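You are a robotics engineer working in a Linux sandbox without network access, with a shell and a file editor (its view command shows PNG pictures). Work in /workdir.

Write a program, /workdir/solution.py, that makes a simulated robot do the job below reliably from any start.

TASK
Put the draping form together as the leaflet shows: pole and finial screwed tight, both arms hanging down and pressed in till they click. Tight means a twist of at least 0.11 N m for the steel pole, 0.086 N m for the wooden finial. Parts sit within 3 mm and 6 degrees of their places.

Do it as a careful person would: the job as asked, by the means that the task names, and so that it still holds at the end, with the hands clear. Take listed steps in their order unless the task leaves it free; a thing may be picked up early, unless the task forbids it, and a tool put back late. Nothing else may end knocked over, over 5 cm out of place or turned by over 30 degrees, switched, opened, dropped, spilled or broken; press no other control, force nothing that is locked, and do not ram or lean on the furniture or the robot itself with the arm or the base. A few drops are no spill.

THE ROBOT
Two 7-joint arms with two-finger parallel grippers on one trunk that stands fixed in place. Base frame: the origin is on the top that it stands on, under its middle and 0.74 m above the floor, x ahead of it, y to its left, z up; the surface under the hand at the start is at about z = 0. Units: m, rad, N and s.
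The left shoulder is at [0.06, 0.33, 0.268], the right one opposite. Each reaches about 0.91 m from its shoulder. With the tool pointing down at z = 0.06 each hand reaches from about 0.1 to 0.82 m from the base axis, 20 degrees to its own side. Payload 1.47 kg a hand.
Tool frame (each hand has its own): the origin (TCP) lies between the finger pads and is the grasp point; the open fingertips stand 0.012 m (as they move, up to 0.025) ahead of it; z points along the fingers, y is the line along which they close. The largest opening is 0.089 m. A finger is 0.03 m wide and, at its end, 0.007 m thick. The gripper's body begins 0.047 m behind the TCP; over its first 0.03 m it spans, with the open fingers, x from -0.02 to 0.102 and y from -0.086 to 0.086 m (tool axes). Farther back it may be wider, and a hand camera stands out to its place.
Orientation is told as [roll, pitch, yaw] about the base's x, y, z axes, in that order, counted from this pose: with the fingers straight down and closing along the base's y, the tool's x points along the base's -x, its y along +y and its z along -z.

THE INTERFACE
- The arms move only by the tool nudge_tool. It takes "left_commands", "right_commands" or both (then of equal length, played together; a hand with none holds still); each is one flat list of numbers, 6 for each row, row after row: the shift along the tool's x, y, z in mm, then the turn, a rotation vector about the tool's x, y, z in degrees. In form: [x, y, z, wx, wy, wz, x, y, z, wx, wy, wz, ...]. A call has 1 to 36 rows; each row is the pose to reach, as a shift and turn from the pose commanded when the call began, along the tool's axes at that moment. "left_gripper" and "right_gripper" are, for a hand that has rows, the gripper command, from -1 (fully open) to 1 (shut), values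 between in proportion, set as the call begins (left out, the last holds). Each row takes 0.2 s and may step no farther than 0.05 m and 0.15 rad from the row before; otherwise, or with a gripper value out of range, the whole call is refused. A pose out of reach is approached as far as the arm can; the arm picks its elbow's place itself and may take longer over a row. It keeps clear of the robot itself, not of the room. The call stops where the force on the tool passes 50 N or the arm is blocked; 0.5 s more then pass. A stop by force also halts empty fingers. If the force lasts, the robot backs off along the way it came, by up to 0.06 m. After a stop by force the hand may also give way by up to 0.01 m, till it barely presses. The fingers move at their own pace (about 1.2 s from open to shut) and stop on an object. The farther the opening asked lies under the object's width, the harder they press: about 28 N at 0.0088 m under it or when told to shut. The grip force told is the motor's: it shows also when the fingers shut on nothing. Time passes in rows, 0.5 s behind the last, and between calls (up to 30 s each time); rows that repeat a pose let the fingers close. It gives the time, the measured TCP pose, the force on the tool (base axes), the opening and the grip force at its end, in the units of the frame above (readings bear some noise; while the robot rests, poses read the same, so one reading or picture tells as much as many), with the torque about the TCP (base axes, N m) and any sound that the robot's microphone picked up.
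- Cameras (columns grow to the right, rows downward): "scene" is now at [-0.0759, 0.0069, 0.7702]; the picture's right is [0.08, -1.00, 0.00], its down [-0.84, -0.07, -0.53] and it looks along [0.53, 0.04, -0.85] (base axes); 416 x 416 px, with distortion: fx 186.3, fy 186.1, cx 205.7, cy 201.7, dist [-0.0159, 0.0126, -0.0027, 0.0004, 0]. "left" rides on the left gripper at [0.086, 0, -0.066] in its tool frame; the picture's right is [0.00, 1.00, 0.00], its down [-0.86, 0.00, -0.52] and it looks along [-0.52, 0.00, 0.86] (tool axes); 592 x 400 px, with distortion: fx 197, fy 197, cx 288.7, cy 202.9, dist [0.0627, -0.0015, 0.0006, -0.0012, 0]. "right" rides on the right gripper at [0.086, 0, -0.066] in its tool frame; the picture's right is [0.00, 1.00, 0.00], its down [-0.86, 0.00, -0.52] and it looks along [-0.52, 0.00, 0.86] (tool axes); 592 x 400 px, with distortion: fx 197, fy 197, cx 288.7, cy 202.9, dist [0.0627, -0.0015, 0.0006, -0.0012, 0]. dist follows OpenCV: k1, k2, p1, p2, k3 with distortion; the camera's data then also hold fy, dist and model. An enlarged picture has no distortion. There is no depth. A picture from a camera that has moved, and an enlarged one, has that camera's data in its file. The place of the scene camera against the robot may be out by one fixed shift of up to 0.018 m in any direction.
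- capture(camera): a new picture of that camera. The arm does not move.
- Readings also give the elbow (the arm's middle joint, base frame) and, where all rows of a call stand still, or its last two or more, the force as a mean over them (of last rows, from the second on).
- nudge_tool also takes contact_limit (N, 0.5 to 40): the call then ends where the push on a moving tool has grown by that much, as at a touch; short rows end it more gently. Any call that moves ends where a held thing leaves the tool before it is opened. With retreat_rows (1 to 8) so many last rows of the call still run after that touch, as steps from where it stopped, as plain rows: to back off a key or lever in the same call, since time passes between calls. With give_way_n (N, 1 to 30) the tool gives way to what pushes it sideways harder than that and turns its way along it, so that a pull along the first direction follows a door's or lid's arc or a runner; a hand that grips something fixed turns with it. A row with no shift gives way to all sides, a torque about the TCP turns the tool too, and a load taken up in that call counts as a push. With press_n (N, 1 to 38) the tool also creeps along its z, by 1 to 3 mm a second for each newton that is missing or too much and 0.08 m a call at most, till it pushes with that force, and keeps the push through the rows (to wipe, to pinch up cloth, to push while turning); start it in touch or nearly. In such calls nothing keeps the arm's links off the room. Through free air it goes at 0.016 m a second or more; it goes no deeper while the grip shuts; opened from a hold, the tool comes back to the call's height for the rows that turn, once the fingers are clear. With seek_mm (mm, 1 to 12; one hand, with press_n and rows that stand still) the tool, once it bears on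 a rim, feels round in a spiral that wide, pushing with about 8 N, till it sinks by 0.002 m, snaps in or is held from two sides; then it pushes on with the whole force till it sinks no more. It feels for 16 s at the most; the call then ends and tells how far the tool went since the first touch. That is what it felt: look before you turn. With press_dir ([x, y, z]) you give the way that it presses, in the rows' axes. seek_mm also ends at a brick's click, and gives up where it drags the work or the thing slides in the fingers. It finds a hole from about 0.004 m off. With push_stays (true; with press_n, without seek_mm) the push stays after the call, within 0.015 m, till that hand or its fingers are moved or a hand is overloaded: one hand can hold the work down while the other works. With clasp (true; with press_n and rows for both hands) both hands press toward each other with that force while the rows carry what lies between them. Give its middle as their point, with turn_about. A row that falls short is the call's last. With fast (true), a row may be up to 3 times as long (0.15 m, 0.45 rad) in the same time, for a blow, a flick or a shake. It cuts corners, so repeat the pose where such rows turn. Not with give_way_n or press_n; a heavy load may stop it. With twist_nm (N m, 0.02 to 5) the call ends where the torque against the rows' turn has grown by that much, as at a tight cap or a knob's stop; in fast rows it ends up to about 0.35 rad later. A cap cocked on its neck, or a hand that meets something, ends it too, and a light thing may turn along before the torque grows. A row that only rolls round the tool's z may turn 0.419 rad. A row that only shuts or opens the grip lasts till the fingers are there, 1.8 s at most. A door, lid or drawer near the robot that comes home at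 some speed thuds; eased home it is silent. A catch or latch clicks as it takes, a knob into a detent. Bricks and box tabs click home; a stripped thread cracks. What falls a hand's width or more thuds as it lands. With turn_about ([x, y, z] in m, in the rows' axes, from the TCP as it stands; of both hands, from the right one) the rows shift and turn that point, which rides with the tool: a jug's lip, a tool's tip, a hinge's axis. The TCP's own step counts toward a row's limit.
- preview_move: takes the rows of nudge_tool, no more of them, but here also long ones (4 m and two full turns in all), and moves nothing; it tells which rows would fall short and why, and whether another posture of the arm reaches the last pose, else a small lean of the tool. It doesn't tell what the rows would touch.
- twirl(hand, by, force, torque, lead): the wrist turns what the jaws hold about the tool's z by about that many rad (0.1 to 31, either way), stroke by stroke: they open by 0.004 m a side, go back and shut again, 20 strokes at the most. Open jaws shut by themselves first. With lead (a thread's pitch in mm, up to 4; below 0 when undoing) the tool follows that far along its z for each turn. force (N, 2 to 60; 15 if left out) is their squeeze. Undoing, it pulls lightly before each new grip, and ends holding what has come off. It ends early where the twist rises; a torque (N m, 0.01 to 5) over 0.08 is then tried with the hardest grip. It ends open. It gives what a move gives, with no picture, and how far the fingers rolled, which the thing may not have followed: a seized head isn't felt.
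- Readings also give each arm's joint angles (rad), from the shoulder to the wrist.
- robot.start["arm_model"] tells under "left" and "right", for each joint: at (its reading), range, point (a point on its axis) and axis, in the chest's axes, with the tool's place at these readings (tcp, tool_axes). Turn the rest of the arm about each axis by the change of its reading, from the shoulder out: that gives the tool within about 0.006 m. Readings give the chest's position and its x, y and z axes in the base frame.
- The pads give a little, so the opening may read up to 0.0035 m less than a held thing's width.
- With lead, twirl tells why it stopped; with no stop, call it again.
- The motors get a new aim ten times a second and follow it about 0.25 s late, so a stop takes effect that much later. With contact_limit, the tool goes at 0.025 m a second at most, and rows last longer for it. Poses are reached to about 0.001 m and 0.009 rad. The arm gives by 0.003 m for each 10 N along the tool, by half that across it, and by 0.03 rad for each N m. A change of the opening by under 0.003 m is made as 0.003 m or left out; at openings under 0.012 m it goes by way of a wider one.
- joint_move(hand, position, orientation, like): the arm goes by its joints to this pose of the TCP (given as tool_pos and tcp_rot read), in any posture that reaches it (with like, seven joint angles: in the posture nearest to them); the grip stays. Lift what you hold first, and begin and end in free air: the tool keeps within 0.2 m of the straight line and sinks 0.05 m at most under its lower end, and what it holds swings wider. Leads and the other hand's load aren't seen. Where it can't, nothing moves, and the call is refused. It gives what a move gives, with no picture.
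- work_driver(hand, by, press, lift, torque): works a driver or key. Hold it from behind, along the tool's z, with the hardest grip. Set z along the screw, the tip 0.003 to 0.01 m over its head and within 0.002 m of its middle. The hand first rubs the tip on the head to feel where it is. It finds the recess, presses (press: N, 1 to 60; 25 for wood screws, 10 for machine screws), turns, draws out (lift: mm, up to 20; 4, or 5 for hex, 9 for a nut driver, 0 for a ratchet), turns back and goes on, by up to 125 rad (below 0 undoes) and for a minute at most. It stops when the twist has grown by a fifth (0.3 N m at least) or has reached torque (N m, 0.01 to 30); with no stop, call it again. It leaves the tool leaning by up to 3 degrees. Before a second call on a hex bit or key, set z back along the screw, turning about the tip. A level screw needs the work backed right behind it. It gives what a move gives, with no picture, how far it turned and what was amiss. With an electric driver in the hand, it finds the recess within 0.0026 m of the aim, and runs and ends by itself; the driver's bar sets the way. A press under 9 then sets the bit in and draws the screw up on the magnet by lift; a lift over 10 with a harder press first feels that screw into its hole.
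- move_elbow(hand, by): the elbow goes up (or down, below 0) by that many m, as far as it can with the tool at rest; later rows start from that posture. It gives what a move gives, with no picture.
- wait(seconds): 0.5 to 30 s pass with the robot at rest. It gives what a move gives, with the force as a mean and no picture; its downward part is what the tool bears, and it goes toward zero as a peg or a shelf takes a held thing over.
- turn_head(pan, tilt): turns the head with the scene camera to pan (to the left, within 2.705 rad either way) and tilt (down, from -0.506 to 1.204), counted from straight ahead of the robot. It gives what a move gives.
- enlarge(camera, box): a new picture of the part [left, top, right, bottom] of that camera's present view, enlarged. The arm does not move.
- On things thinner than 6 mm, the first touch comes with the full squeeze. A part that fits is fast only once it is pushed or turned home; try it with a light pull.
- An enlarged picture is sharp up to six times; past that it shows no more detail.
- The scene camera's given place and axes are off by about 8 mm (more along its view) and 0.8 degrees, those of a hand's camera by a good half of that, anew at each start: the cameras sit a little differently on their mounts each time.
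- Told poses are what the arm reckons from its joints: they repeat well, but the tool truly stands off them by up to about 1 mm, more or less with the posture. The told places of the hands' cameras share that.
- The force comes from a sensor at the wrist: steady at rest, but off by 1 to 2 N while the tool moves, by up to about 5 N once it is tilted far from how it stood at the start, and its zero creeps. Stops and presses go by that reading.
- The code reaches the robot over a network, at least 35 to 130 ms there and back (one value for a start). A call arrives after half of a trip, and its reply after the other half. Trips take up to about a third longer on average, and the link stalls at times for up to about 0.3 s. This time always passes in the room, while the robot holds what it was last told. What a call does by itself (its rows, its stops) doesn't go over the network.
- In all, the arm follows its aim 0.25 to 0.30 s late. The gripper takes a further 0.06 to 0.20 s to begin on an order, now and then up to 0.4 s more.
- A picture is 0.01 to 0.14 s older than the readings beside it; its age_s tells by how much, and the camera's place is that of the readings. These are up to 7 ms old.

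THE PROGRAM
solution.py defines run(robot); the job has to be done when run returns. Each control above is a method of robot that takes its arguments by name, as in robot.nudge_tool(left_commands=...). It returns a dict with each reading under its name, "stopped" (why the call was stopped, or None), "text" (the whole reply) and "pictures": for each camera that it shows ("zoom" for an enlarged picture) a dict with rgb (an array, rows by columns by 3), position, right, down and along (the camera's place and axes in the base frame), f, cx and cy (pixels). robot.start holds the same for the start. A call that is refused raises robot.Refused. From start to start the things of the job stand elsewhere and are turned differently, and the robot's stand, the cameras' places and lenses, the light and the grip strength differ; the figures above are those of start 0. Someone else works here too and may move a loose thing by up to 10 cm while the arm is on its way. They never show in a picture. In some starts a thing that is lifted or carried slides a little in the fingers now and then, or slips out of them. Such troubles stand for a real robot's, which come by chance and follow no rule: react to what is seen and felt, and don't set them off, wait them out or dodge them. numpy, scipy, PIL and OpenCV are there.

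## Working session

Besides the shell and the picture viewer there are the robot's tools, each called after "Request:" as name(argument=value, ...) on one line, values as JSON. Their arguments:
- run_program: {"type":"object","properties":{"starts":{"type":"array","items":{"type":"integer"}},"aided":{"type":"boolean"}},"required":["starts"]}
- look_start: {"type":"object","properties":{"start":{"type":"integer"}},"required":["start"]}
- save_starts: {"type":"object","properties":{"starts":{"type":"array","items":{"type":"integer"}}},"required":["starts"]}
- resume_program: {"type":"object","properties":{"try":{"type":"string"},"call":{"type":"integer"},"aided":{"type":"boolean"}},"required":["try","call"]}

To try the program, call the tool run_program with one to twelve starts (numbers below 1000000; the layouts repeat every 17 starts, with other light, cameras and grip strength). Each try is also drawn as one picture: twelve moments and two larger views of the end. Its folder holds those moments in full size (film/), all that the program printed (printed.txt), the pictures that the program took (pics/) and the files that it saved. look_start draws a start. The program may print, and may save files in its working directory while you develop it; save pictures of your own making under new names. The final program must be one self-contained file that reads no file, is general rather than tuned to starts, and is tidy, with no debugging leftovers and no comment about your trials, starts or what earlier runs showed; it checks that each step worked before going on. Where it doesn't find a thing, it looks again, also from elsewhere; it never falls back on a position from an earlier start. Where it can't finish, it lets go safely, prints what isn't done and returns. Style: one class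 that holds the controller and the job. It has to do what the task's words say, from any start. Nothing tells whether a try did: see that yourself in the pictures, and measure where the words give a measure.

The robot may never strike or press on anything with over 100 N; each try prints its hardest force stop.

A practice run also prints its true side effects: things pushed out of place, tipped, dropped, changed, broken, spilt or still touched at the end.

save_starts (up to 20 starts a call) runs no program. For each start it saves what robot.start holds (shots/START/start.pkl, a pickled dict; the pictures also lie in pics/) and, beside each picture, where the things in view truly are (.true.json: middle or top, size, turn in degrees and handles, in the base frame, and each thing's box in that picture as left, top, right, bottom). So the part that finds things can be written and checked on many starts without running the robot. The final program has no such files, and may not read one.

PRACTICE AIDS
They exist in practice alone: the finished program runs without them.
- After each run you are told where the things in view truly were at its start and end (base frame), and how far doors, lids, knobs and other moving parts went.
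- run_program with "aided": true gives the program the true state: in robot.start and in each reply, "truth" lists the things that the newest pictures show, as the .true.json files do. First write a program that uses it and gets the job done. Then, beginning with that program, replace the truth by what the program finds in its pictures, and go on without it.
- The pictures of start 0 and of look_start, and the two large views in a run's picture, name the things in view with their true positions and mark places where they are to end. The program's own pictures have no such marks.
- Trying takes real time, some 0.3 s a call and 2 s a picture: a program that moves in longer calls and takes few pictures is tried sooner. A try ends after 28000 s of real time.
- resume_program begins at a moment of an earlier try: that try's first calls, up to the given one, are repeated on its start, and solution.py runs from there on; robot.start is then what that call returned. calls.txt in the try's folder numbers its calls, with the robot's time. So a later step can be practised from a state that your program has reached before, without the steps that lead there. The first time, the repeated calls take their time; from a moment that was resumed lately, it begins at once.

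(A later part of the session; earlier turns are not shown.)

```bash
cd /workdir; cat src/20_robot.py
```

```text
    # ---- Talking to the robot ----

    def call(self, control, **arguments):
        reply = getattr(self.robot, control)(**arguments)
        self.now.update({key: value for key, value in reply.items() if key != 'pictures'})
        return reply

    def tool(self, hand):
        rotation = np.eye(4)
        rotation[:3, :3] = Rotation.from_euler('xyz', self.now[hand + '_tcp_rot']).as_matrix()
        return shift(self.now[hand + '_tool_pos']) @ rotation @ FINGERS_DOWN

    def joints(self, hand):
        return np.array(self.now[hand + '_joint angles'], float)

    def opening(self, hand):
        return self.now[hand + '_grip_width']

    def force(self, hand):
        return np.array(self.now[hand + '_force'], float)

    def nudge(self, hand, rows, **options):
        """Plays rows, given as poses in the tool's present frame, and keeps track of where the arm is aimed."""
        numbers = [np.r_[row[:3, 3] / MM, rotation_vector(row) / DEG] for row in rows]
        reply = self.call('nudge_tool', **{hand + '_commands': np.ravel(numbers).tolist()}, **options)
        self.aim_at(hand, self.aims[hand] @ rows[-1])
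        if reply['stopped'] or 'press_n' in options:
            self.aims[hand][:3, 3] = self.tool(hand)[:3, 3]
        return reply

    def aim_at(self, hand, pose):
        error = inverse(pose) @ self.tool(hand)
        near = np.linalg.norm(error[:3, 3]) < 0.03 and np.linalg.norm(rotation_vector(error)) < 0.025
        self.aims[hand] = pose.copy() if near else self.tool(hand)
        if np.linalg.norm(error[:3, 3]) > 0.004:
            self.aims[hand][:3, 3] = self.tool(hand)[:3, 3]

    def glide(self, hand, goal, step=0.02, rest=0, **options):
        """Moves the tool straight to a pose; the reply tells whether something stopped it."""
        way = inverse(self.aims[hand]) @ goal
        count = int(np.ceil(max(np.linalg.norm(way[:3, 3]) / step, np.linalg.norm(rotation_vector(way)) / 0.1, 1)))
        rows = [blend(np.eye(4), way, min(index / count, 1)) for index in range(1, count + rest + 1)]
        while True:
            reply = self.nudge(hand, rows[:36], **options)
            if len(rows) <= 36 or reply['stopped']:
                return reply
            rows = [inverse(rows[35]) @ row for row in rows[36:]]

    def slide(self, hand, offset, **options):
        """Shifts the tool by an offset in the base frame."""
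        return self.glide(hand, shift(offset) @ self.aims[hand], **options)

    def rest(self, hand):
        return self.nudge(hand, [np.eye(4)] * 2)

    def steer(self, hand, point, target, slack=0.5 * MM):
        """Brings a point that rides with the tool onto a target, as nearly as the friction in the joints allows."""
        for share in (1, 0.8, 0.6):
            error = target - place(self.tool(hand), point)
            if np.linalg.norm(error) < slack:
                break
            self.slide(hand, share * error, step=0.01, rest=1)

    def set_opening(self, hand, width):
        command = float(np.clip(1 - 2 * width / FULL_OPENING, -1, 1))
        return self.nudge(hand, [np.eye(4)], **{hand + '_gripper': command})

    # ---- Kinematics ----

    def read_arm(self, hand):
        """The arm's joints as twists about its stretched posture."""
        model = self.now['arm_model'][hand]
        chest = shift(self.now['chest position'])
        chest[:3, :3] = np.array(self.now['chest axes']).T
        tool = shift(model['tcp'])
        tool[:3, :3] = Rotation.from_matrix(np.array(model['tool_axes']).T).as_matrix()
        undo, points, axes, twists = chest, [], [], []
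        for point, axis, angle in zip(model['point'], unit(model['axis']), model['at']):
            points.append(place(undo, point))
            axes.append(undo[:3, :3] @ axis)
            undo = undo @ shift(point) @ turn(-angle * axis) @ inverse(shift(point))
            twist = np.zeros((4, 4))
            twist[:3, :3] = np.cross(np.eye(3), axes[-1])
            twist[:3, 3] = np.cross(points[-1], axes[-1])
            twists.append(twist)
        mirror = np.array([1, 1 if hand == 'right' else -1, 1])
        limits = np.array(model['range'])
        limits[1, 0] = max(limits[1, 0], -1.3)
        return SimpleNamespace(points=np.array(points), axes=np.array(axes), twists=np.array(twists),
                               tool=undo @ tool, limits=limits,
                               balls=points[0] + ARM_BALLS[:, 1:4] * mirror)

    def links(self, hand, postures):
        """For each posture, how each link has moved from the stretched one; the last entry is the tool's pose."""
        arm = self.arms[hand]
        poses = np.empty((len(postures), 9, 4, 4))
        poses[:, 0] = np.eye(4)
        for joint, twist in enumerate(arm.twists):
            angle = postures[:, joint, None, None]
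            poses[:, joint + 1] = poses[:, joint] @ (
                np.eye(4) + np.sin(angle) * twist + (1 - np.cos(angle)) * (twist @ twist))
        poses[:, 8] = poses[:, 7] @ arm.tool
        return poses

    def solve(self, hand, goals, postures, rounds):
        """Moves each posture to its goal; gives the postures, which of them arrived and how freely they move."""
        arm = self.arms[hand]
        postures, busy = postures.copy(), np.arange(len(postures))
        freedom = np.zeros(len(postures))
        for _ in range(rounds):
            poses = self.links(hand, postures[busy])
            tool = poses[:, 8]
            error = np.c_[goals[busy, :3, 3] - tool[:, :3, 3],
                          0.25 * rotation_vector(goals[busy, :3, :3] @ tool[:, :3, :3].transpose(0, 2, 1))]
            axes = np.einsum('njab,jb->nja', poses[:, :7, :3, :3], arm.axes)
            points = np.einsum('njab,jb->nja', poses[:, :7, :3, :3], arm.points) + poses[:, :7, :3, 3]
            jacobian = np.concatenate([np.cross(axes, tool[:, None, :3, 3] - points), 0.25 * axes], axis=2)
            square = jacobian.transpose(0, 2, 1) @ jacobian
            done = np.linalg.norm(error, axis=1) < 3e-4
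            if done.any():
                freedom[busy[done]] = np.sqrt(np.maximum(np.linalg.eigvalsh(square[done])[:, 0], 1e-12))
            busy = busy[~done]
            if not len(busy):
                break
            step = (jacobian[~done] @ np.linalg.solve(square[~done] + 4e-4 * np.eye(6), error[~done, :, None]))[..., 0]
            step *= np.minimum(1, 0.5 / np.abs(step).max(axis=1, keepdims=True))
            postures[busy] = np.clip(postures[busy] + step, arm.limits[:, 0] + 0.2, arm.limits[:, 1] - 0.2)
        return postures, freedom > 0, freedom

    def seeds(self, hand, goals, count):
        """Starting postures for each goal: the present one, and others with the elbow up and the wrist at random."""
        arm = self.arms[hand]
        wrist = goals[:, :3, 3] - 0.25 * goals[:, :3, 2] - arm.points[0]
        seeds = self.random.uniform((-.9, -.8, -.9, .8, -2.8, -1.2, -2.8), (.9, .8, .9, 2.6, 2.8, 2.6, 2.8),
                                    (len(goals), count, 7))
        seeds[:, :, 0] += np.arctan2(wrist[:, 1], wrist[:, 0])[:, None] * arm.axes[0, 2]
        seeds[:, 0] = self.joints(hand)
        return seeds

    # ---- Keeping clear ----

    def hand_balls(self, opening, load=None):
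        """Balls round the gripper in the tool frame, and which of them are meant to touch the work."""
        half, tip = opening / 2, fingertip_reach(opening)
        body = [ball for side in (-1, 1) for ball in (
            (0, side * (half + .009), tip - .05, .015), (0, side * (half * .5 + .022), -.046, .016),
            (0, side * (half * .72 + .044), -.05 - half * .3, .012))]
        fingers = [(x, side * (half + y), tip - z, radius) for side in (-1, 1) for x in (-.008, .008)
                   for y, z, radius in ((.004, .007, .007), (.007, .019, .009), (.007, .033, .009))]
        if load is not None:
            name, grip = load
            balls = np.array(self.kind(name).balls, float)
            fingers += np.c_[place(grip, balls[:, :3]), balls[:, 3]].tolist()
        balls = np.vstack([HAND_BALLS, body, fingers])
        return balls, np.arange(len(balls)) >= len(balls) - len(fingers)

    def arm_balls(self, hand, postures, hand_balls):
        """Centres and radii of all balls of an arm, and the link of each."""
        link = np.r_[ARM_BALLS[:, 0].astype(int), np.full(len(hand_balls), 8)]
        poses = self.links(hand, postures)[:, link]
        local = np.vstack([self.arms[hand].balls, hand_balls[:, :3]])
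        centres = np.einsum('nsab,sb->nsa', poses[..., :3, :3], local) + poses[..., :3, 3]
        return centres, np.r_[ARM_BALLS[:, 4], hand_balls[:, 3]], link

    def standing_balls(self, hand, posture=None, balls=None):
        """Centres and radii of an arm's balls, with its load, as it stands now or in the given posture."""
        posture = self.joints(hand) if posture is None else posture
        balls = self.hand_balls(self.opening(hand), self.held[hand])[0] if balls is None else balls
        centres, radii, _ = self.arm_balls(hand, posture[None], balls)
        return centres[0], radii

    def scenery(self, things=None):
        """All solids as arrays, with the name of the thing that each belongs to."""
        solids = [('room', solid) for solid in POST + self.walls] + [('table', box((-2, -2, -1), (2, 2, 0)))]
        for name, pose in {**self.things, **(things or {})}.items():
            if pose is not None:
                solids += [(name, (pose @ local, half, rounding)) for local, half, rounding in self.kind(name).solids]
        return SimpleNamespace(names=np.array([name for name, _ in solids]),
                               inward=np.array([inverse(solid[0])[:3] for _, solid in solids], np.float32),
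                               halves=np.array([solid[1] for _, solid in solids], np.float32),
                               roundings=np.array([solid[2] for _, solid in solids], np.float32))

    @staticmethod
    def distances(points, scenery):
        """The distance of each point from each solid, below zero inside."""
        flat = np.asarray(points, np.float32).reshape(-1, 3)
        x, y, z = (np.abs(flat @ scenery.inward[:, axis, :3].T + scenery.inward[:, axis, 3]) - scenery.halves[:, axis]
                   for axis in range(3))
        side = np.sqrt(np.maximum(x, 0) ** 2 + np.maximum(y, 0) ** 2) + np.minimum(np.maximum(x, y), 0)
        side -= scenery.roundings
        outside = np.sqrt(np.maximum(side, 0) ** 2 + np.maximum(z, 0) ** 2)
        return (outside + np.minimum(np.maximum(side, z), 0)).reshape(*np.shape(points)[:-1], -1)

    def situation(self, hand, opening=None, load='as now', touching=(), things=None, other='as now'):
        """What a hand has to keep clear of. Its fingers and load may touch the things named in touching."""
        balls, working = self.hand_balls(self.opening(hand) if opening is None else opening,
                                         self.held[hand] if isinstance(load, str) else load)
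        scenery = self.scenery(things)
        return SimpleNamespace(
            hand=hand, balls=balls, working=working, scenery=scenery, close=bool(touching),
            allowed=100 * np.outer(working, np.isin(scenery.names, touching)).astype(np.float32),
            other=self.standing_balls(OTHER[hand]) if isinstance(other, str) else other,
            meeting='hand' in touching)

    def hand_room(self, situation, tools):
        """The room that the gripper alone has to spare at each of these poses."""
        balls = situation.balls
        centres = np.einsum('nab,sb->nsa', tools[:, :3, :3], balls[:, :3]) + tools[:, None, :3, 3]
        room = (self.distances(centres, situation.scenery) + situation.allowed).min(axis=2)
        if situation.other is not None:
            gaps = self.gaps(centres, situation.other[0]) - situation.other[1]
            room = np.minimum(room, gaps.min(axis=2) + 100 * situation.working * situation.meeting - 0.004)
        return (room - balls[:, 3]).min(axis=1) - (0.002 if situation.close else 0.02)

    @staticmethod
    def gaps(first, second):
        square = (first ** 2).sum(-1)[..., None] + (second ** 2).sum(-1)[..., None, :]
        return np.sqrt(np.maximum(square - 2 * first @ np.swapaxes(second, -1, -2), 0))

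    def room(self, situation, postures):
        """The room that the whole arm has to spare in each posture, beyond its safety margins."""
        if len(postures) > 200:
            return np.concatenate([self.room(situation, postures[start:start + 200])
                                   for start in range(0, len(postures), 200)])
        centres, radii, link = self.arm_balls(situation.hand, postures, situation.balls)
        moving = np.flatnonzero((link >= 2) & (link < 8))
        room = self.distances(centres[:, moving], situation.scenery).min(axis=2) - 0.02
        if situation.other is not None:
            room = np.minimum(room, (self.gaps(centres[:, moving], situation.other[0])
                                     - situation.other[1]).min(axis=2) - 0.025)
        room = (room - radii[moving]).min(axis=1)
        inner = np.flatnonzero(link <= 5)
        apart = (link[:, None] - link[inner] >= 3) & ((link[:, None] > 5) | (link[inner] <= 1) | (link[:, None] == 5))
        margin = np.where((link[:, None] == 8) & (link[inner] == 5), 0.005, 0.02)
        own = self.gaps(centres, centres[:, inner]) - radii[:, None] - radii[inner] - margin
        tools = self.links(situation.hand, postures)[:, 8]
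        return np.minimum.reduce([room, own[:, apart].min(axis=1), self.hand_room(situation, tools)])

    # ---- Planning ----

    def rate(self, hand, tracks, situations, start=None, tries=14):
        """Finds the best posture for each track, a row of tool poses with one situation for each.

        Gives the postures at the first pose and their costs, which are infinite where no posture can follow."""
        tracks = np.array(tracks)
        best, costs = np.zeros((len(tracks), 7)), np.full(len(tracks), np.inf)
        rooms = np.min([self.hand_room(situation, tracks[:, index]) for index, situation in enumerate(situations)], 0)
        owner = np.flatnonzero(rooms > 0)
        if not len(owner):
            return best, costs
        start = self.joints(hand) if start is None else start
        postures = self.seeds(hand, tracks[owner, 0], tries)
        postures[:, 0] = start
        postures, owner = postures.reshape(-1, 7), np.repeat(owner, tries)
        first, worst = None, np.zeros(len(owner))
        limits = self.arms[hand].limits
        for index, situation in enumerate(situations):
            moved, fine, freedom = self.solve(hand, tracks[owner, index], postures, 15 if index else 40)
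            if index:
                fine &= np.abs(moved - postures).max(axis=1) < 0.9
            room = np.full(len(owner), -1.0)
            if fine.any():
                room[fine] = self.room(situation, moved[fine])
            slack = np.minimum(moved - limits[:, 0], limits[:, 1] - moved).min(axis=1)
            worst = np.maximum(worst, 2 * np.maximum(1 - room / 0.03, 0) ** 2 + 6 * np.maximum(0.6 - slack, 0)
                               + 60 * np.maximum(0.07 - freedom, 0) + np.maximum(np.abs(moved[:, 2]) - 1, 0))
            keep = (room > 0) & (freedom > 0.02)
            first = (moved if first is None else first)[keep]
            postures, owner, worst = moved[keep], owner[keep], worst[keep]
            if not len(owner):
                return best, costs
        total = worst + 0.15 * np.abs(first - start) @ (1.5, 1.5, 1.5, 1, 1, 1, 0.5)
        for index in np.argsort(-total):
            best[owner[index]], costs[owner[index]] = first[index], total[index]
        return best, costs

    def find_path(self, situation, start, goal):
        """A free way through joint space, as a short list of postures, or None."""
        weights = np.array([0.7, 0.7, 0.55, 0.55, 0.35, 0.35, 0.15])
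        ends = np.minimum(self.room(situation, np.array([start, goal])), 0) - 1e-4
        limits = self.arms[situation.hand].limits + (0.2, -0.2)

        def free_part(first, second):
            count = int(np.linalg.norm((second - first) * weights) / 0.015) + 2
            postures = first + np.linspace(0, 1, count)[1:, None] * (second - first)
            least = sum(end * (np.linalg.norm((postures - posture) * weights, axis=1) < 0.12)
                        for end, posture in zip(ends, (start, goal)))
            blocked = np.flatnonzero(self.room(situation, postures) < least)
            return postures[:max(blocked[0] - 1, 0)] if len(blocked) else postures, not len(blocked)

        def trace(tree, index):
            return [] if index < 0 else trace(tree, tree[index][1]) + [tree[index][0]]

        def grow(tree, target, longest):
            lengths = np.linalg.norm((np.array([node for node, _ in tree]) - target) * weights, axis=1)
            near = int(lengths.argmin())
            share = min(1, longest / max(lengths[near], 1e-9))
            postures, whole = free_part(tree[near][0], tree[near][0] + share * (target - tree[near][0]))
            if len(postures):
                tree.append((postures[-1], near))
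            return len(postures) > 0, whole and share == 1

        if free_part(start, goal)[1]:
            return [start, goal]
        trees = [(start, -1)], [(goal, -1)]
        for attempt in range(900):
            target = start + self.random.uniform() * (goal - start) + self.random.normal(0, 0.5 + attempt / 300, 7)
            tree, opposite = trees[attempt % 2], trees[1 - attempt % 2]
            if grow(tree, np.clip(target, *limits.T), 0.35)[0] and grow(opposite, tree[-1][0], 9)[1]:
                break
        else:
            return None
        path = trace(trees[0], len(trees[0]) - 1) + trace(trees[1], len(trees[1]) - 1)[::-1][1:]
        for _ in range(2):
            dense = [first + share * (second - first) for first, second in zip(path, path[1:])
                     for share in (0, 1 / 3, 2 / 3)] + [path[-1]]
            path, index = [dense[0]], 0
            while index < len(dense) - 1:
                index = next((far for far in range(len(dense) - 1, index + 1, -1)
                              if free_part(dense[index], dense[far])[1]), index + 1)
                path.append(dense[index])
            path.reverse()
        return path

    def legs(self, hand, first, second):
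        """Splits a joint move until the tool stays near the straight line in each piece."""
        points = self.links(hand, first + np.linspace(0, 1, 13)[:, None] * (second - first))[:, 8, :3, 3]
        stray = np.linalg.norm(points - np.linspace(points[0], points[-1], 13), axis=1).max()
        sink = min(points[0, 2], points[-1, 2]) - points[:, 2].min()
        if stray < 0.1 and sink < 0.025 and np.abs(second - first).max() < 1.6:
            return [second]
        middle = (first + second) / 2
        return self.legs(hand, first, middle) + self.legs(hand, middle, second)

    def travel(self, hand, posture, goal=None):
        """Takes the arm round all obstacles to a posture; tells whether it got there."""
        for _ in range(3):
            path = self.find_path(self.situation(hand), self.joints(hand), posture)
            if path is None:
                return False
            stops = [stop for first, second in zip(path, path[1:]) for stop in self.legs(hand, first, second)]
            for stop in stops:
                pose = goal if goal is not None and stop is stops[-1] else self.links(hand, stop[None])[0, 8]
                try:
                    reply = self.call(
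                        'joint_move', hand=hand, position=pose[:3, 3].tolist(), like=stop.tolist(),
                        orientation=Rotation.from_matrix((pose @ FINGERS_DOWN)[:3, :3]).as_euler('xyz').tolist())
                except self.robot.Refused as refusal:
                    self.note('refused', refusal, stop)
                    return False
                self.aim_at(hand, pose)
                planned, reached = (self.standing_balls(hand, angles)[0] for angles in (stop, None))
                if reply['stopped'] or np.abs(planned - reached).max() > 0.03:
                    self.note('strayed', reply['stopped'], stop, self.joints(hand))
                    break
            else:
                return True
        return False

    def go_to_best(self, hand, tracks, situations, penalties=0):
        """Travels to the first pose of the cheapest track that can be reached and gives its index, or None."""
        postures, costs = self.rate(hand, tracks, situations)
        costs = costs + penalties
        self.note('  best', hand, len(costs), np.isfinite(costs).sum(), costs.min(), postures[costs.argmin()])
        for index in np.argsort(costs)[:5]:
            if np.isfinite(costs[index]) and self.travel(hand, postures[index], tracks[index][0]):
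                return index
        return None
```

```bash
cd /workdir; cat src/30_vision.py
```

```text
    # ---- Pictures ----

    def view_of(self, camera, picture):
        """A picture without distortion, with the camera's pose and the state of both hands."""
        fx, fy = picture['f'], picture.get('fy', picture['f'])
        lens = np.array([[fx, 0, picture['cx']], [0, fy, picture['cy']], [0, 0, 1]])
        rgb = np.asarray(picture['rgb'])
        if picture.get('dist') is not None:
            rgb = cv2.undistort(rgb, lens, np.array(picture['dist'], float))
        return SimpleNamespace(
            camera=camera, rgb=rgb, lens=lens, told=frame(picture['position'], picture['along'], picture['down']),
            tools={hand: self.tool(hand) for hand in HANDS}, openings={hand: self.opening(hand) for hand in HANDS},
            postures={hand: self.joints(hand) for hand in HANDS})

    def capture(self, camera):
        self.lenses[camera] = self.call('capture', camera=camera)['pictures'][camera]
        return self.view_of(camera, self.lenses[camera])

    def eye(self, view):
        return view.told @ self.mounts[view.camera]

    @staticmethod
    def pixels(lens, points):
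        """Where points given in the camera's frame appear."""
        return (points @ lens.T)[..., :2] / np.maximum(points[..., 2:], 1e-4)

    def zoom(self, camera, points, margin=0.008):
        """An enlarged picture that holds these points."""
        start = self.lenses[camera]
        told = (frame(start['position'], start['along'], start['down']) if camera == 'scene'
                else self.tool(camera) @ HAND_CAMERA)
        seen = place(inverse(told @ self.mounts[camera]), np.reshape(points, (-1, 3)))
        spots = start['f'] * seen[:, :2] / np.maximum(seen[:, 2:], 0.01) + (start['cx'], start['cy'])
        size = np.array(np.shape(start['rgb'])[1::-1])
        span = np.ptp(spots, axis=0) + 2 * margin * start['f'] / max(seen[:, 2].mean(), 0.05)
        half = size * np.clip((span / size).max(), 1 / 6, 0.9) / 2
        middle = np.clip((spots.min(axis=0) + spots.max(axis=0)) / 2, half, size - half)
        corners = np.rint(np.r_[middle - half, middle + half]).astype(int).tolist()
        return self.view_of(camera, self.call('enlarge', camera=camera, box=corners)['pictures']['zoom'])

    # ---- Fitting shapes to pictures ----

    @staticmethod
    def hidden(points, triangles, slack=0.8 * MM):
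        """Which points, given in the camera's frame, lie behind one of the triangles."""
        first, second, third = triangles.transpose(1, 0, 2)
        sides = np.stack([np.cross(first, second), np.cross(second, third), np.cross(third, first)])
        volume = (sides[0] * third).sum(axis=1)
        sides, volume = sides[:, volume < -1e-14], volume[volume < -1e-14]
        ranges = np.linalg.norm(points, axis=1, keepdims=True)
        shares = (points / ranges) @ sides.transpose(0, 2, 1)
        return ((shares.max(axis=0) < 0) & (shares.sum(axis=0) * (ranges - slack) < volume)).any(axis=1)

    def outline(self, view, skin, pose, screens=(), spacing=5):
        """Points along the visible edges of a skin whose pose is given in the camera's frame.

        Gives the edge and the share along it for each point, and the edge's normal in the picture."""
        edges = skin.edges
        sight = place(inverse(pose), np.zeros(3)) - edges[:, :2].mean(axis=1)
        facing = np.einsum('eka,ea->ek', edges[:, 2:], unit(sight))
        ends = place(pose, edges[:, :2])
        chosen = np.flatnonzero(((facing[:, 0] * facing[:, 1] < 0) | (skin.sharp & (facing.min(axis=1) > 0.12)))
                                & (ends[:, :, 2].min(axis=1) > 0.02))
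        spots = self.pixels(view.lens, ends[chosen])
        lengths = np.minimum(np.linalg.norm(spots[:, 1] - spots[:, 0], axis=1), 2000)
        marks = np.arange(spacing / 2, lengths.sum(), spacing)
        index = np.searchsorted(np.cumsum(lengths), marks)
        edge, share = chosen[index], 1 - (np.cumsum(lengths)[index] - marks) / lengths[index]
        normals = unit(spots[index, 1] - spots[index, 0])[:, ::-1] * (1, -1)
        points = ends[edge, 0] + share[:, None] * (ends[edge, 1] - ends[edge, 0])
        at = self.pixels(view.lens, points)
        keep = np.flatnonzero(((at > 4) & (at < np.array(view.rgb.shape[1::-1]) - 5)).all(axis=1))
        keep = keep[~self.hidden(points[keep], np.concatenate([place(pose, skin.triangles), *screens]))]
        return edge[keep], share[keep], normals[keep]

    @staticmethod
    def slopes(view, blur):
        """The picture's colour gradients at one scale."""
        cache = view.__dict__.setdefault('slopes', {})
        if blur not in cache:
            smooth = cv2.GaussianBlur(np.sqrt(view.rgb.astype(np.float32)), (0, 0), blur)
            cache[blur] = [cv2.Sobel(smooth, cv2.CV_32F, 1 - axis, axis, scale=blur / 8) for axis in range(2)]
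        return cache[blur]

    def contrast(self, view, spots, normals, blur):
        """How sharply the colour changes along the normals at these places (points by tries by 2)."""
        spots = spots.astype(np.float32)
        across, down = (cv2.remap(slope, spots[..., 0], spots[..., 1], cv2.INTER_LINEAR) for slope in self.slopes(view, blur))
        return np.linalg.norm(across * normals[:, None, :1] + down * normals[:, None, 1:], axis=2)

    def find_edges(self, view, spots, normals, reach):
        """For each place, the way along its normal to the best edge within reach, and that edge's weight."""
        steps = np.arange(-reach - 1, reach + 1.1, 0.5)
        strength = self.contrast(view, spots[:, None] + steps[:, None] * normals[:, None], normals,
                                 1.0 if reach < 8 else 1.6)
        left, middle, right = strength[:, :-2], strength[:, 1:-1], strength[:, 2:]
        merit = np.sqrt(middle) * ((middle >= left) & (middle > right)) * np.exp(-(steps[1:-1] / reach) ** 2)
        pick = np.arange(len(spots)), merit.argmax(axis=1)
        offset = 0.25 * (right - left)[pick] / np.maximum((2 * middle - left - right)[pick], 1e-6)
        weight = np.clip((middle[pick] - 0.05) / 0.15, 0, 1) * (merit[pick] > 0)
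        return steps[1:-1][pick[1]] + np.clip(offset, -0.25, 0.25), weight

    def screens(self, view):
        """Triangles of both grippers in the camera's frame, a little enlarged."""
        triangles = []
        for hand in HANDS:
            half, tip = view.openings[hand] / 2 / MM, fingertip_reach(view.openings[hand]) / MM
            skins = [slab((-23, -52, -160), (23, 52, -46))] + [
                slab(low, high, turn(Z * angle)) for angle in (0, np.pi) for low, high in (
                    ((-16.5, half - 1, tip - 45), (16.5, half + 8.5, tip + 1.2)),
                    ((-16.5, half, tip - 45), (16.5, half + 16, tip - 8)),
                    ((-15, half * 0.4, -60), (15, half + 30, tip - 40)))]
            triangles.append(place(inverse(self.eye(view)) @ view.tools[hand], joined(*skins).triangles))
        return triangles

    def guess(self, name, pose, spread, hand=None, pivot=None, skin=None):
        """A thing to be fitted. Its pose is in the base frame, or in the tool frame of the hand that holds it.

        The spread tells how far it may be off: along the pivot's axes in mm, and about them in degrees."""
        return SimpleNamespace(name=name, skin=skin or self.kind(name).skin, pose=pose, hand=hand, score=0.0, count=0,
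                               spread=np.array(spread) * np.repeat((MM, DEG), 3),
                               pivot=shift(pose[:3, 3]) if pivot is None else pivot)

    def fit(self, views, guesses, reaches=(14, 8, 4, 2.5), camera=None):
        """Moves the guesses, and the named camera on its mount, until their outlines lie on the pictures' edges.

        Each guess gets its new pose and, as its score, the share of its outline that has an edge under it."""
        spread = np.concatenate([guess.spread for guess in guesses]
                                + [np.repeat((5 * MM, 0.6 * DEG), 3) * (camera is not None)])
        free = np.flatnonzero(spread > 0)
        state = np.zeros(len(free))
        screens = [self.screens(view) for view in views]

        def unpack(state):
            full = np.zeros(len(spread))
            full[free] = state * spread[free]
            moves = [shift(move[:3]) @ turn(move[3:]) for move in full.reshape(-1, 6)]
            poses = [guess.pivot @ move @ inverse(guess.pivot) @ guess.pose for guess, move in zip(guesses, moves)]
            inward = [inverse(self.eye(view) @ moves[-1] if view.camera == camera else self.eye(view)) for view in views]
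            return poses, moves[-1], [[eye @ (view.tools[guess.hand] @ pose if guess.hand else pose)
                                       for guess, pose in zip(guesses, poses)] for view, eye in zip(views, inward)]

        def misses(state):
            seen = unpack(state)[2]
            return np.concatenate([(self.pixels(views[v].lens, place(seen[v][g], points)) * normals).sum(axis=1) - goal
                                   for v, g, points, normals, goal in marks])

        for reach in reaches:
            marks, weights = [], []
            for v, (view, poses) in enumerate(zip(views, unpack(state)[2])):
                bodies = [place(pose, guess.skin.triangles) for guess, pose in zip(guesses, poses)]
                for g, guess in enumerate(guesses):
                    edge, share, normals = self.outline(
                        view, guess.skin, poses[g], bodies[:g] + bodies[g + 1:] + screens[v] * (guess.name != 'fingers'))
                    if len(edge):
                        ends = guess.skin.edges[edge]
                        points = ends[:, 0] + share[:, None] * (ends[:, 1] - ends[:, 0])
                        spots = self.pixels(view.lens, place(poses[g], points))
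                        offset, weight = self.find_edges(view, spots, normals, reach)
                        marks.append((v, g, points, normals, (spots * normals).sum(axis=1) + offset))
                        weights.append(weight)
            if not marks:
                return
            weights = np.concatenate(weights)
            for _ in range(4):
                miss = misses(state)
                jacobian = np.array([misses(state + 1e-3 * step) - miss for step in np.eye(len(free))]).T / 1e-3
                trust = 0.2 * weights / (1 + (miss / (0.3 * reach)) ** 2) ** 2
                state -= np.linalg.solve(jacobian.T @ (trust[:, None] * jacobian) + np.eye(len(free)),
                                         jacobian.T @ (trust * miss) + state)
        owner = np.concatenate([np.full(len(points), g) for _, g, points, _, _ in marks])
        hits = weights * (np.abs(misses(state)) < 1.5)
        poses, mount, _ = unpack(state)
        for g, guess in enumerate(guesses):
            guess.pose, guess.count = poses[g], int((owner == g).sum())
            guess.score = hits[owner == g].sum() / max(guess.count, 1)
        if camera is not None:
            self.mounts[camera] = self.mounts[camera] @ mount

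    # ---- Looking ----

    @staticmethod
    def lookouts(target, distances, elevations, azimuths, rolls=(0, np.pi)):
        """Tool poses from which the hand's camera faces the target."""
        poses = []
        for distance in distances:
            for elevation in elevations:
                for azimuth in azimuths:
                    along = heading(azimuth) * np.cos(elevation) - Z * np.sin(elevation)
                    camera = frame(target - distance * along, along, heading(azimuth) * np.sin(elevation) + Z * np.cos(elevation))
                    poses += [camera @ turn(Z * roll) @ inverse(HAND_CAMERA) for roll in rolls]
        return np.array(poses)

    def in_sight(self, hand, tools, target, radius, ignoring=()):
        """From which tool poses nothing stands between the hand's camera and a ball round the target."""
        eyes = (tools @ HAND_CAMERA)[:, :3, 3]
        shares = np.linspace(0.05, 0.97, 20)
        points = eyes[:, None] + shares[:, None] * (target - eyes)[:, None]
        scenery = self.scenery()
        clear = self.distances(points, scenery)[:, :, ~np.isin(scenery.names, ('table', *ignoring))].min(axis=2)
        balls = self.hand_balls(self.opening(OTHER[hand]))[0]
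        centres, radii, _ = self.arm_balls(OTHER[hand], self.joints(OTHER[hand])[None], balls)
        clear = np.minimum(clear, (self.gaps(points, centres[0]) - radii).min(axis=2))
        return (clear > radius * shares).all(axis=1)

    def look_at(self, hand, target, radius, lookouts, ignoring=(), penalties=0):
        """Takes the hand's camera to the best of the lookouts and gives its picture of the target, or None."""
        penalties = penalties + np.where(self.in_sight(hand, lookouts, target, radius / 2, ignoring), 0, np.inf)
        lookouts, penalties = lookouts[np.isfinite(penalties)], penalties[np.isfinite(penalties)]
        if not len(lookouts) or self.go_to_best(hand, lookouts[:, None], [self.situation(hand)], penalties) is None:
            return None
        self.rest(hand)
        return self.zoom(hand, target, radius)

    def calibrate(self, hand):
        """Finds how the hand's camera really sits on its mount, from pictures of the foot all round."""
        target, views = place(self.things['foot'], (0, 0, .02)), []
        for distance, elevation, azimuth in ((.24, 65, 0), (.24, 65, 90), (.24, 65, 180), (.24, 65, 270),
                                             (.19, 30, 300), (.19, 30, 60), (.15, 50, 180)):
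            lookouts = self.lookouts(target, [distance], [elevation * DEG, (elevation + 12) * DEG],
                                     (azimuth + np.arange(-40, 41, 10)) * DEG, rolls=[0])
            views.append(self.look_at(hand, target, .075, lookouts, ['foot']))
        views = [view for view in views if view is not None]
        foot = self.guess('foot', self.things['foot'], (8, 8, .2, 0, 0, 0))
        self.fit(views, [foot], (30, 20, 14, 8, 4, 2.5), camera=hand)
        self.note('calibrated', hand, len(views), foot.score, foot.pose[:3, 3], self.mounts[hand][:3, 3] / MM, rotation_vector(self.mounts[hand]) / DEG)
        self.things['foot'] = foot.pose

    def side_views(self, hand, target, radius):
        """Two nearly level pictures of a target, taken about a quarter turn apart."""
        lookouts = self.lookouts(target, (.19, .24), (2 * DEG, 12 * DEG), AROUND)
        views, penalties = [], np.zeros(len(lookouts))
        for _ in range(2):
            view = self.look_at(hand, target, radius, lookouts, self.form, penalties)
            if view is not None:
                views.append(view)
                penalties = 12 * ((lookouts @ HAND_CAMERA)[:, :3, 2] @ view.told[:3, 2]) ** 2
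        return views
```

```bash
cd /workdir; cat src/40_handling.py
```

```text
    # ---- Taking and setting down ----

    def park(self, hand):
        """Takes a hand up and out of the way, to its own side."""
        side = 1 if hand == 'left' else -1
        spots = [(.2, side * .56, .5), (.27, side * .5, .5), (.33, side * .42, .52), (.3, side * .33, .56)]
        if min(np.linalg.norm(self.tool(hand)[:3, 3] - spot) for spot in spots) > 0.01:
            tracks = [[shift(spot) @ turn(Z * angle) @ FINGERS_DOWN] for spot in spots for angle in AROUND[::3]]
            self.go_to_best(hand, tracks, [self.situation(hand)], np.repeat(np.arange(len(spots)), len(AROUND[::3])))

    @staticmethod
    def opening_for(width):
        return min(width + 0.022, FULL_OPENING)

    def descents(self, hand, tools, top, touching, **changes):
        """Tracks that come straight down to these tool poses from a height, and their situations."""
        heights = np.linspace(top, 0, int(top / 0.05) + 2)
        close = self.situation(hand, touching=(*touching, 'table'), **changes)
        return (np.array([[shift(0, 0, height) @ tool for height in heights] for tool in tools]),
                [self.situation(hand, **changes)] + [close] * (len(heights) - 1))

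    def pick_plan(self, hand, name, grip, pose=None, **changes):
        pose = self.things[name] if pose is None else pose
        return self.descents(hand, pose @ grip.tools, 0.075, [name], opening=self.opening_for(grip.width), load=None,
                             things={name: pose}, **changes)

    def seat(self, name):
        """Where a part of the stack belongs."""
        base, height, _ = SEATS[name]
        return self.things[base] @ shift(0, 0, height)

    def seat_plan(self, hand, name, hold, turns=AROUND, **changes):
        """Tracks that lower a part, held at the pose hold in the tool frame, onto its seat."""
        tools = [self.seat(name) @ turn(Z * angle) @ inverse(hold) for angle in turns]
        top = SEATS[name][2] + (0.09 if name == 'cage' else 0.035)
        return self.descents(hand, tools, top, self.form, load=(name, hold), things={name: None}, **changes)

    def choose_grip(self, name):
        """The hand and the grip that can best take a part and bring it to its seat, or None."""
        best, choice = np.inf, None
        for hand in HANDS:
            for grip in GRIPS[name]:
                cost = grip.penalty + self.rate(hand, *self.pick_plan(hand, name, grip, other=None))[1].min()
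                if cost < best:
                    cost += self.rate(hand, *self.seat_plan(
                        hand, name, inverse(grip.tools[0]), AROUND[::2], opening=grip.width, other=None))[1].min()
                self.note('  option', name, hand, cost)
                if cost < best:
                    best, choice = cost, (hand, grip)
        return choice

    def take(self, hand, name, grip):
        """Picks a thing up, after a last look at it."""
        self.park(OTHER[hand])
        self.set_opening(hand, self.opening_for(grip.width))
        index = self.go_to_best(hand, *self.pick_plan(hand, name, grip))
        if index is None:
            raise Setback(f'the {name} is out of reach')
        for height in (0.075, 0.035):
            self.glide(hand, shift(0, 0, height) @ self.things[name] @ grip.tools[index], rest=1)
            self.look_closely(hand, name)
        goal = self.things[name] @ grip.tools[index]
        self.glide(hand, shift(0, 0, 0.03) @ goal)
        if self.glide(hand, goal, step=0.005, rest=1, contact_limit=6)['stopped']:
            self.glide(hand, shift(0, 0, 0.075) @ goal)
            raise Setback(f'the fingers met something on their way to the {name}')
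        self.steer(hand, (0, 0, 0), goal[:3, 3], 0.8 * MM)
        self.set_opening(hand, 0)
        self.note('closed', name, self.opening(hand), self.now[hand + '_finger_force'], self.force(hand), (inverse(goal) @ self.tool(hand))[:3, 3] / MM)
        self.held[hand] = name, inverse(self.tool(hand)) @ self.things[name]
        self.things[name] = None
        self.slide(hand, 0.075 * Z, step=0.01, rest=1)
        self.note('lifted', name, self.opening(hand), self.force(hand))
        self.look_at_load(hand)

    def look_closely(self, hand, name):
        kind, pose = self.kind(name), self.things[name]
        view = self.zoom(hand, place(pose, kind.points), 0.012)
        spread = {'finial': (5, 5, .5, 3, 3, 8), 'arm': (5, 5, .3, 0, 0, 4)}.get(name.split()[0], (5, 5, .2, 0, 0, 0 if kind.round else 4))
        guess = self.guess(name, pose, spread, pivot=shift(place(pose, kind.middle)))
        self.fit([view], [guess], (30, 20, 14, 8, 4, 2.5))
        self.note('close look', name, guess.score, guess.count, (guess.pose - pose)[:3, 3] / MM)
        if guess.score < 0.3:
            raise Setback(f'the {name} is not where it was')
        self.things[name] = guess.pose

    def load_pose(self, hand):
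        return self.tool(hand) @ self.held[hand][1]

    def load_guess(self, hand):
        name, hold = self.held[hand]
        return self.guess(name, hold, (2, .7, 2, .5, 2, .5), hand=hand, pivot=shift(0, 0, .012))

    def look_at_load(self, hand):
        name, hold = self.held[hand]
        load = self.load_guess(hand)
        self.fit([self.zoom(hand, place(self.load_pose(hand), self.kind(name).points))], [load], (20, 14, 8, 4, 2.5))
        self.note('load', name, load.score, load.count, (load.pose - hold)[:3, 3] / MM, rotation_vector(load.pose @ inverse(hold)) / DEG)
        self.held[hand] = name, load.pose

    def form_guess(self, spread):
        """All that is put together so far, as one thing to be fitted."""
        foot = self.things['foot']
        skin = joined(*[moved(self.kind(name).skin, inverse(foot) @ self.things[name]) for name in self.form])
        return self.guess('form', foot, spread, skin=skin)

    def move_form(self, foot):
        change = foot @ inverse(self.things['foot'])
        self.things.update({name: change @ self.things[name] for name in self.form})

    def form_points(self):
        return np.concatenate([place(self.things[name], self.kind(name).points) for name in self.form])

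    def look_at_form(self, hand):
        form = self.form_guess((4, 4, .2, 0, 0, 0))
        self.fit([self.zoom(hand, self.form_points())], [form], (20, 14, 8, 4, 2.5))
        self.note('form', form.score, form.count, (form.pose - self.things['foot'])[:3, 3] / MM)
        self.move_form(form.pose)

    def line_up(self, hand, views):
        """Measures the load and the form in the same pictures and brings the load's axis over its seat."""
        name, hold = self.held[hand]
        load, form = self.load_guess(hand), self.form_guess((1.5, 1.5, .3, 0, 0, 0))
        self.fit(views, [load, form])
        self.note('line up', name, load.score, load.count, (load.pose - hold)[:3, 3] / MM, form.score, form.count, (form.pose - self.things['foot'])[:3, 3] / MM)
        self.held[hand] = name, load.pose
        self.move_form(form.pose)

    def gap(self, hand):
        """How high the load is over its seat."""
        return self.load_pose(hand)[2, 3] - self.seat(self.held[hand][0])[2, 3]

    def hover(self, hand, height):
        """Brings the load upright over its seat, at this height."""
        name, hold = self.held[hand]
        target = place(self.seat(name), (0, 0, height))
        self.glide(hand, frame(target, Z, self.load_pose(hand)[:3, 1]) @ inverse(hold), step=0.01, rest=1)
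        mouth = np.array([0, 0, 0.062 if name == 'cage' else 0])
        self.steer(hand, place(hold, mouth), target + mouth)

    def lower(self, hand, low):
        """Lowers the load along its seat's axis till it touches something or is this high over the seat."""
        name, hold = self.held[hand]
        mouth = np.array([0, 0, 0.062 if name == 'cage' else 0])
        for height in np.linspace(self.gap(hand), low, int((self.gap(hand) - low) / 0.04) + 2)[1:]:
            way = place(self.seat(name), mouth + height * Z) - place(self.load_pose(hand), mouth)
            way[:2] *= 0.7
            if self.slide(hand, way, step=0.004, rest=1, contact_limit=4)['stopped']:
                break
        self.note('lowered', name, self.gap(hand) / MM, self.force(hand), np.array(self.now[hand + '_torque']), (self.load_pose(hand) - self.seat(name))[:2, 3] / MM)

    def let_go(self, hand, width, rise):
        name = self.held[hand][0]
        self.things[name], self.held[hand] = self.load_pose(hand), None
        self.set_opening(hand, self.opening_for(width))
        self.slide(hand, rise * Z)

    def resting(self, name, pose, spot):
        """The thing turned as in this pose, lying on the table with its middle over a spot."""
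        kind = self.kind(name)
        return shift(*(spot[:2] - place(pose, kind.middle)[:2]), -place(pose, kind.points)[:, 2].min()) @ pose

    def free_spots(self, name, count=8):
        """Places on the table with much room round them, the nearer to the thing the better."""
        spots = np.array([(x, y, 0.02) for x in np.arange(.18, .62, .03) for y in np.arange(-.42, .43, .03)])
        scenery = self.scenery({name: None})
        tall = self.distances(spots + 0.12 * Z, scenery)[:, scenery.names != 'table'].min(axis=1)
        low = self.distances(spots, scenery)[:, scenery.names != 'table'].min(axis=1)
        bases = np.min([np.linalg.norm((spots - arm.points[0])[:, :2], axis=1) for arm in self.arms.values()], axis=0)
        reach = np.linalg.norm(self.kind(name).points - self.kind(name).middle, axis=1).max()
        merit = (np.minimum(low - reach, 0.08) + np.minimum(tall, 0.16) + np.minimum(bases, 0.3)
                 - 0.1 * np.linalg.norm(spots - self.things[name][:3, 3], axis=1))
        merit[low < reach + 0.025] = -np.inf
        chosen = []
        while len(chosen) < count and np.isfinite(merit.max()):
            chosen.append(spots[merit.argmax()])
            merit[np.linalg.norm(spots - chosen[-1], axis=1) < 0.09] = -np.inf
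        return chosen

    @staticmethod
    def above_table(tool, width):
        """Whether the corners of the pads stay off the table."""
        corners = [(x, y * (width / 2 + 0.007), fingertip_reach(width)) for x in (-.015, .015) for y in (-1, 1)]
        return place(tool, corners)[:, 2].min() > 1.4 * MM

    def relocate(self, name, grips, attitude):
        """Sets a thing down on a free spot, turned like the attitude or about the vertical from it.

        Tells whether any of the grips allowed that."""
        poses = np.array([self.resting(name, turn(Z * angle) @ attitude, spot)
                          for spot in self.free_spots(name) for angle in AROUND[::2]])
        grips = [grip for grip in grips if len(poses) and self.above_table(poses[0] @ grip.tools[0], grip.width)
                 and self.above_table(self.things[name] @ grip.tools[0], grip.width)]
        options = [(self.rate(hand, *self.pick_plan(hand, name, grip, other=None))[1].min(), hand, grip)
                   for hand in HANDS for grip in grips]
        best, choice = np.inf, None
        for cost, hand, grip in sorted(options, key=lambda option: option[0])[:8]:
            if cost + 1 < best:
                cost += self.rate(hand, *self.descents(
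                    hand, poses @ grip.tools[0], 0.06, [], opening=self.opening_for(grip.width), other=None,
                    load=(name, inverse(grip.tools[0])), things={name: None}), tries=6)[1].min()
                self.note('  relocate option', hand, cost)
                if cost < best:
                    best, choice = cost, (hand, grip)
        if choice is None:
            return False
        hand, grip = choice
        self.take(hand, name, grip)
        hold = self.held[hand][1]
        if self.kind(name).round:
            poses = np.array([frame(pose[:3, 3], pose[:3, 2], pose[:3, :3] @ grip.tools[0][:3, 1]) for pose in poses])
            hold = frame(hold[:3, 3], hold[:3, 2], Y)
        tracks, situations = self.descents(hand, poses @ inverse(hold), 0.06, [], opening=self.opening_for(grip.width))
        index = self.go_to_best(hand, tracks, situations)
        if index is None:
            raise Setback(f'no place was found for the {name}')
        self.glide(hand, shift(0, 0, 0.015) @ tracks[index][-1], rest=1)
        self.look_at_load(hand)
        self.slide(hand, -Z * (place(self.load_pose(hand), self.kind(name).points)[:, 2].min() + 0.3 * MM),
                   step=0.003, rest=1, contact_limit=4)
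        self.note('set down', name, place(self.load_pose(hand), self.kind(name).points)[:, 2].min() / MM, self.force(hand), self.load_pose(hand)[:3, 2])
        self.let_go(hand, grip.width, 0.06)
        self.look_closely(hand, name)
        return True
```

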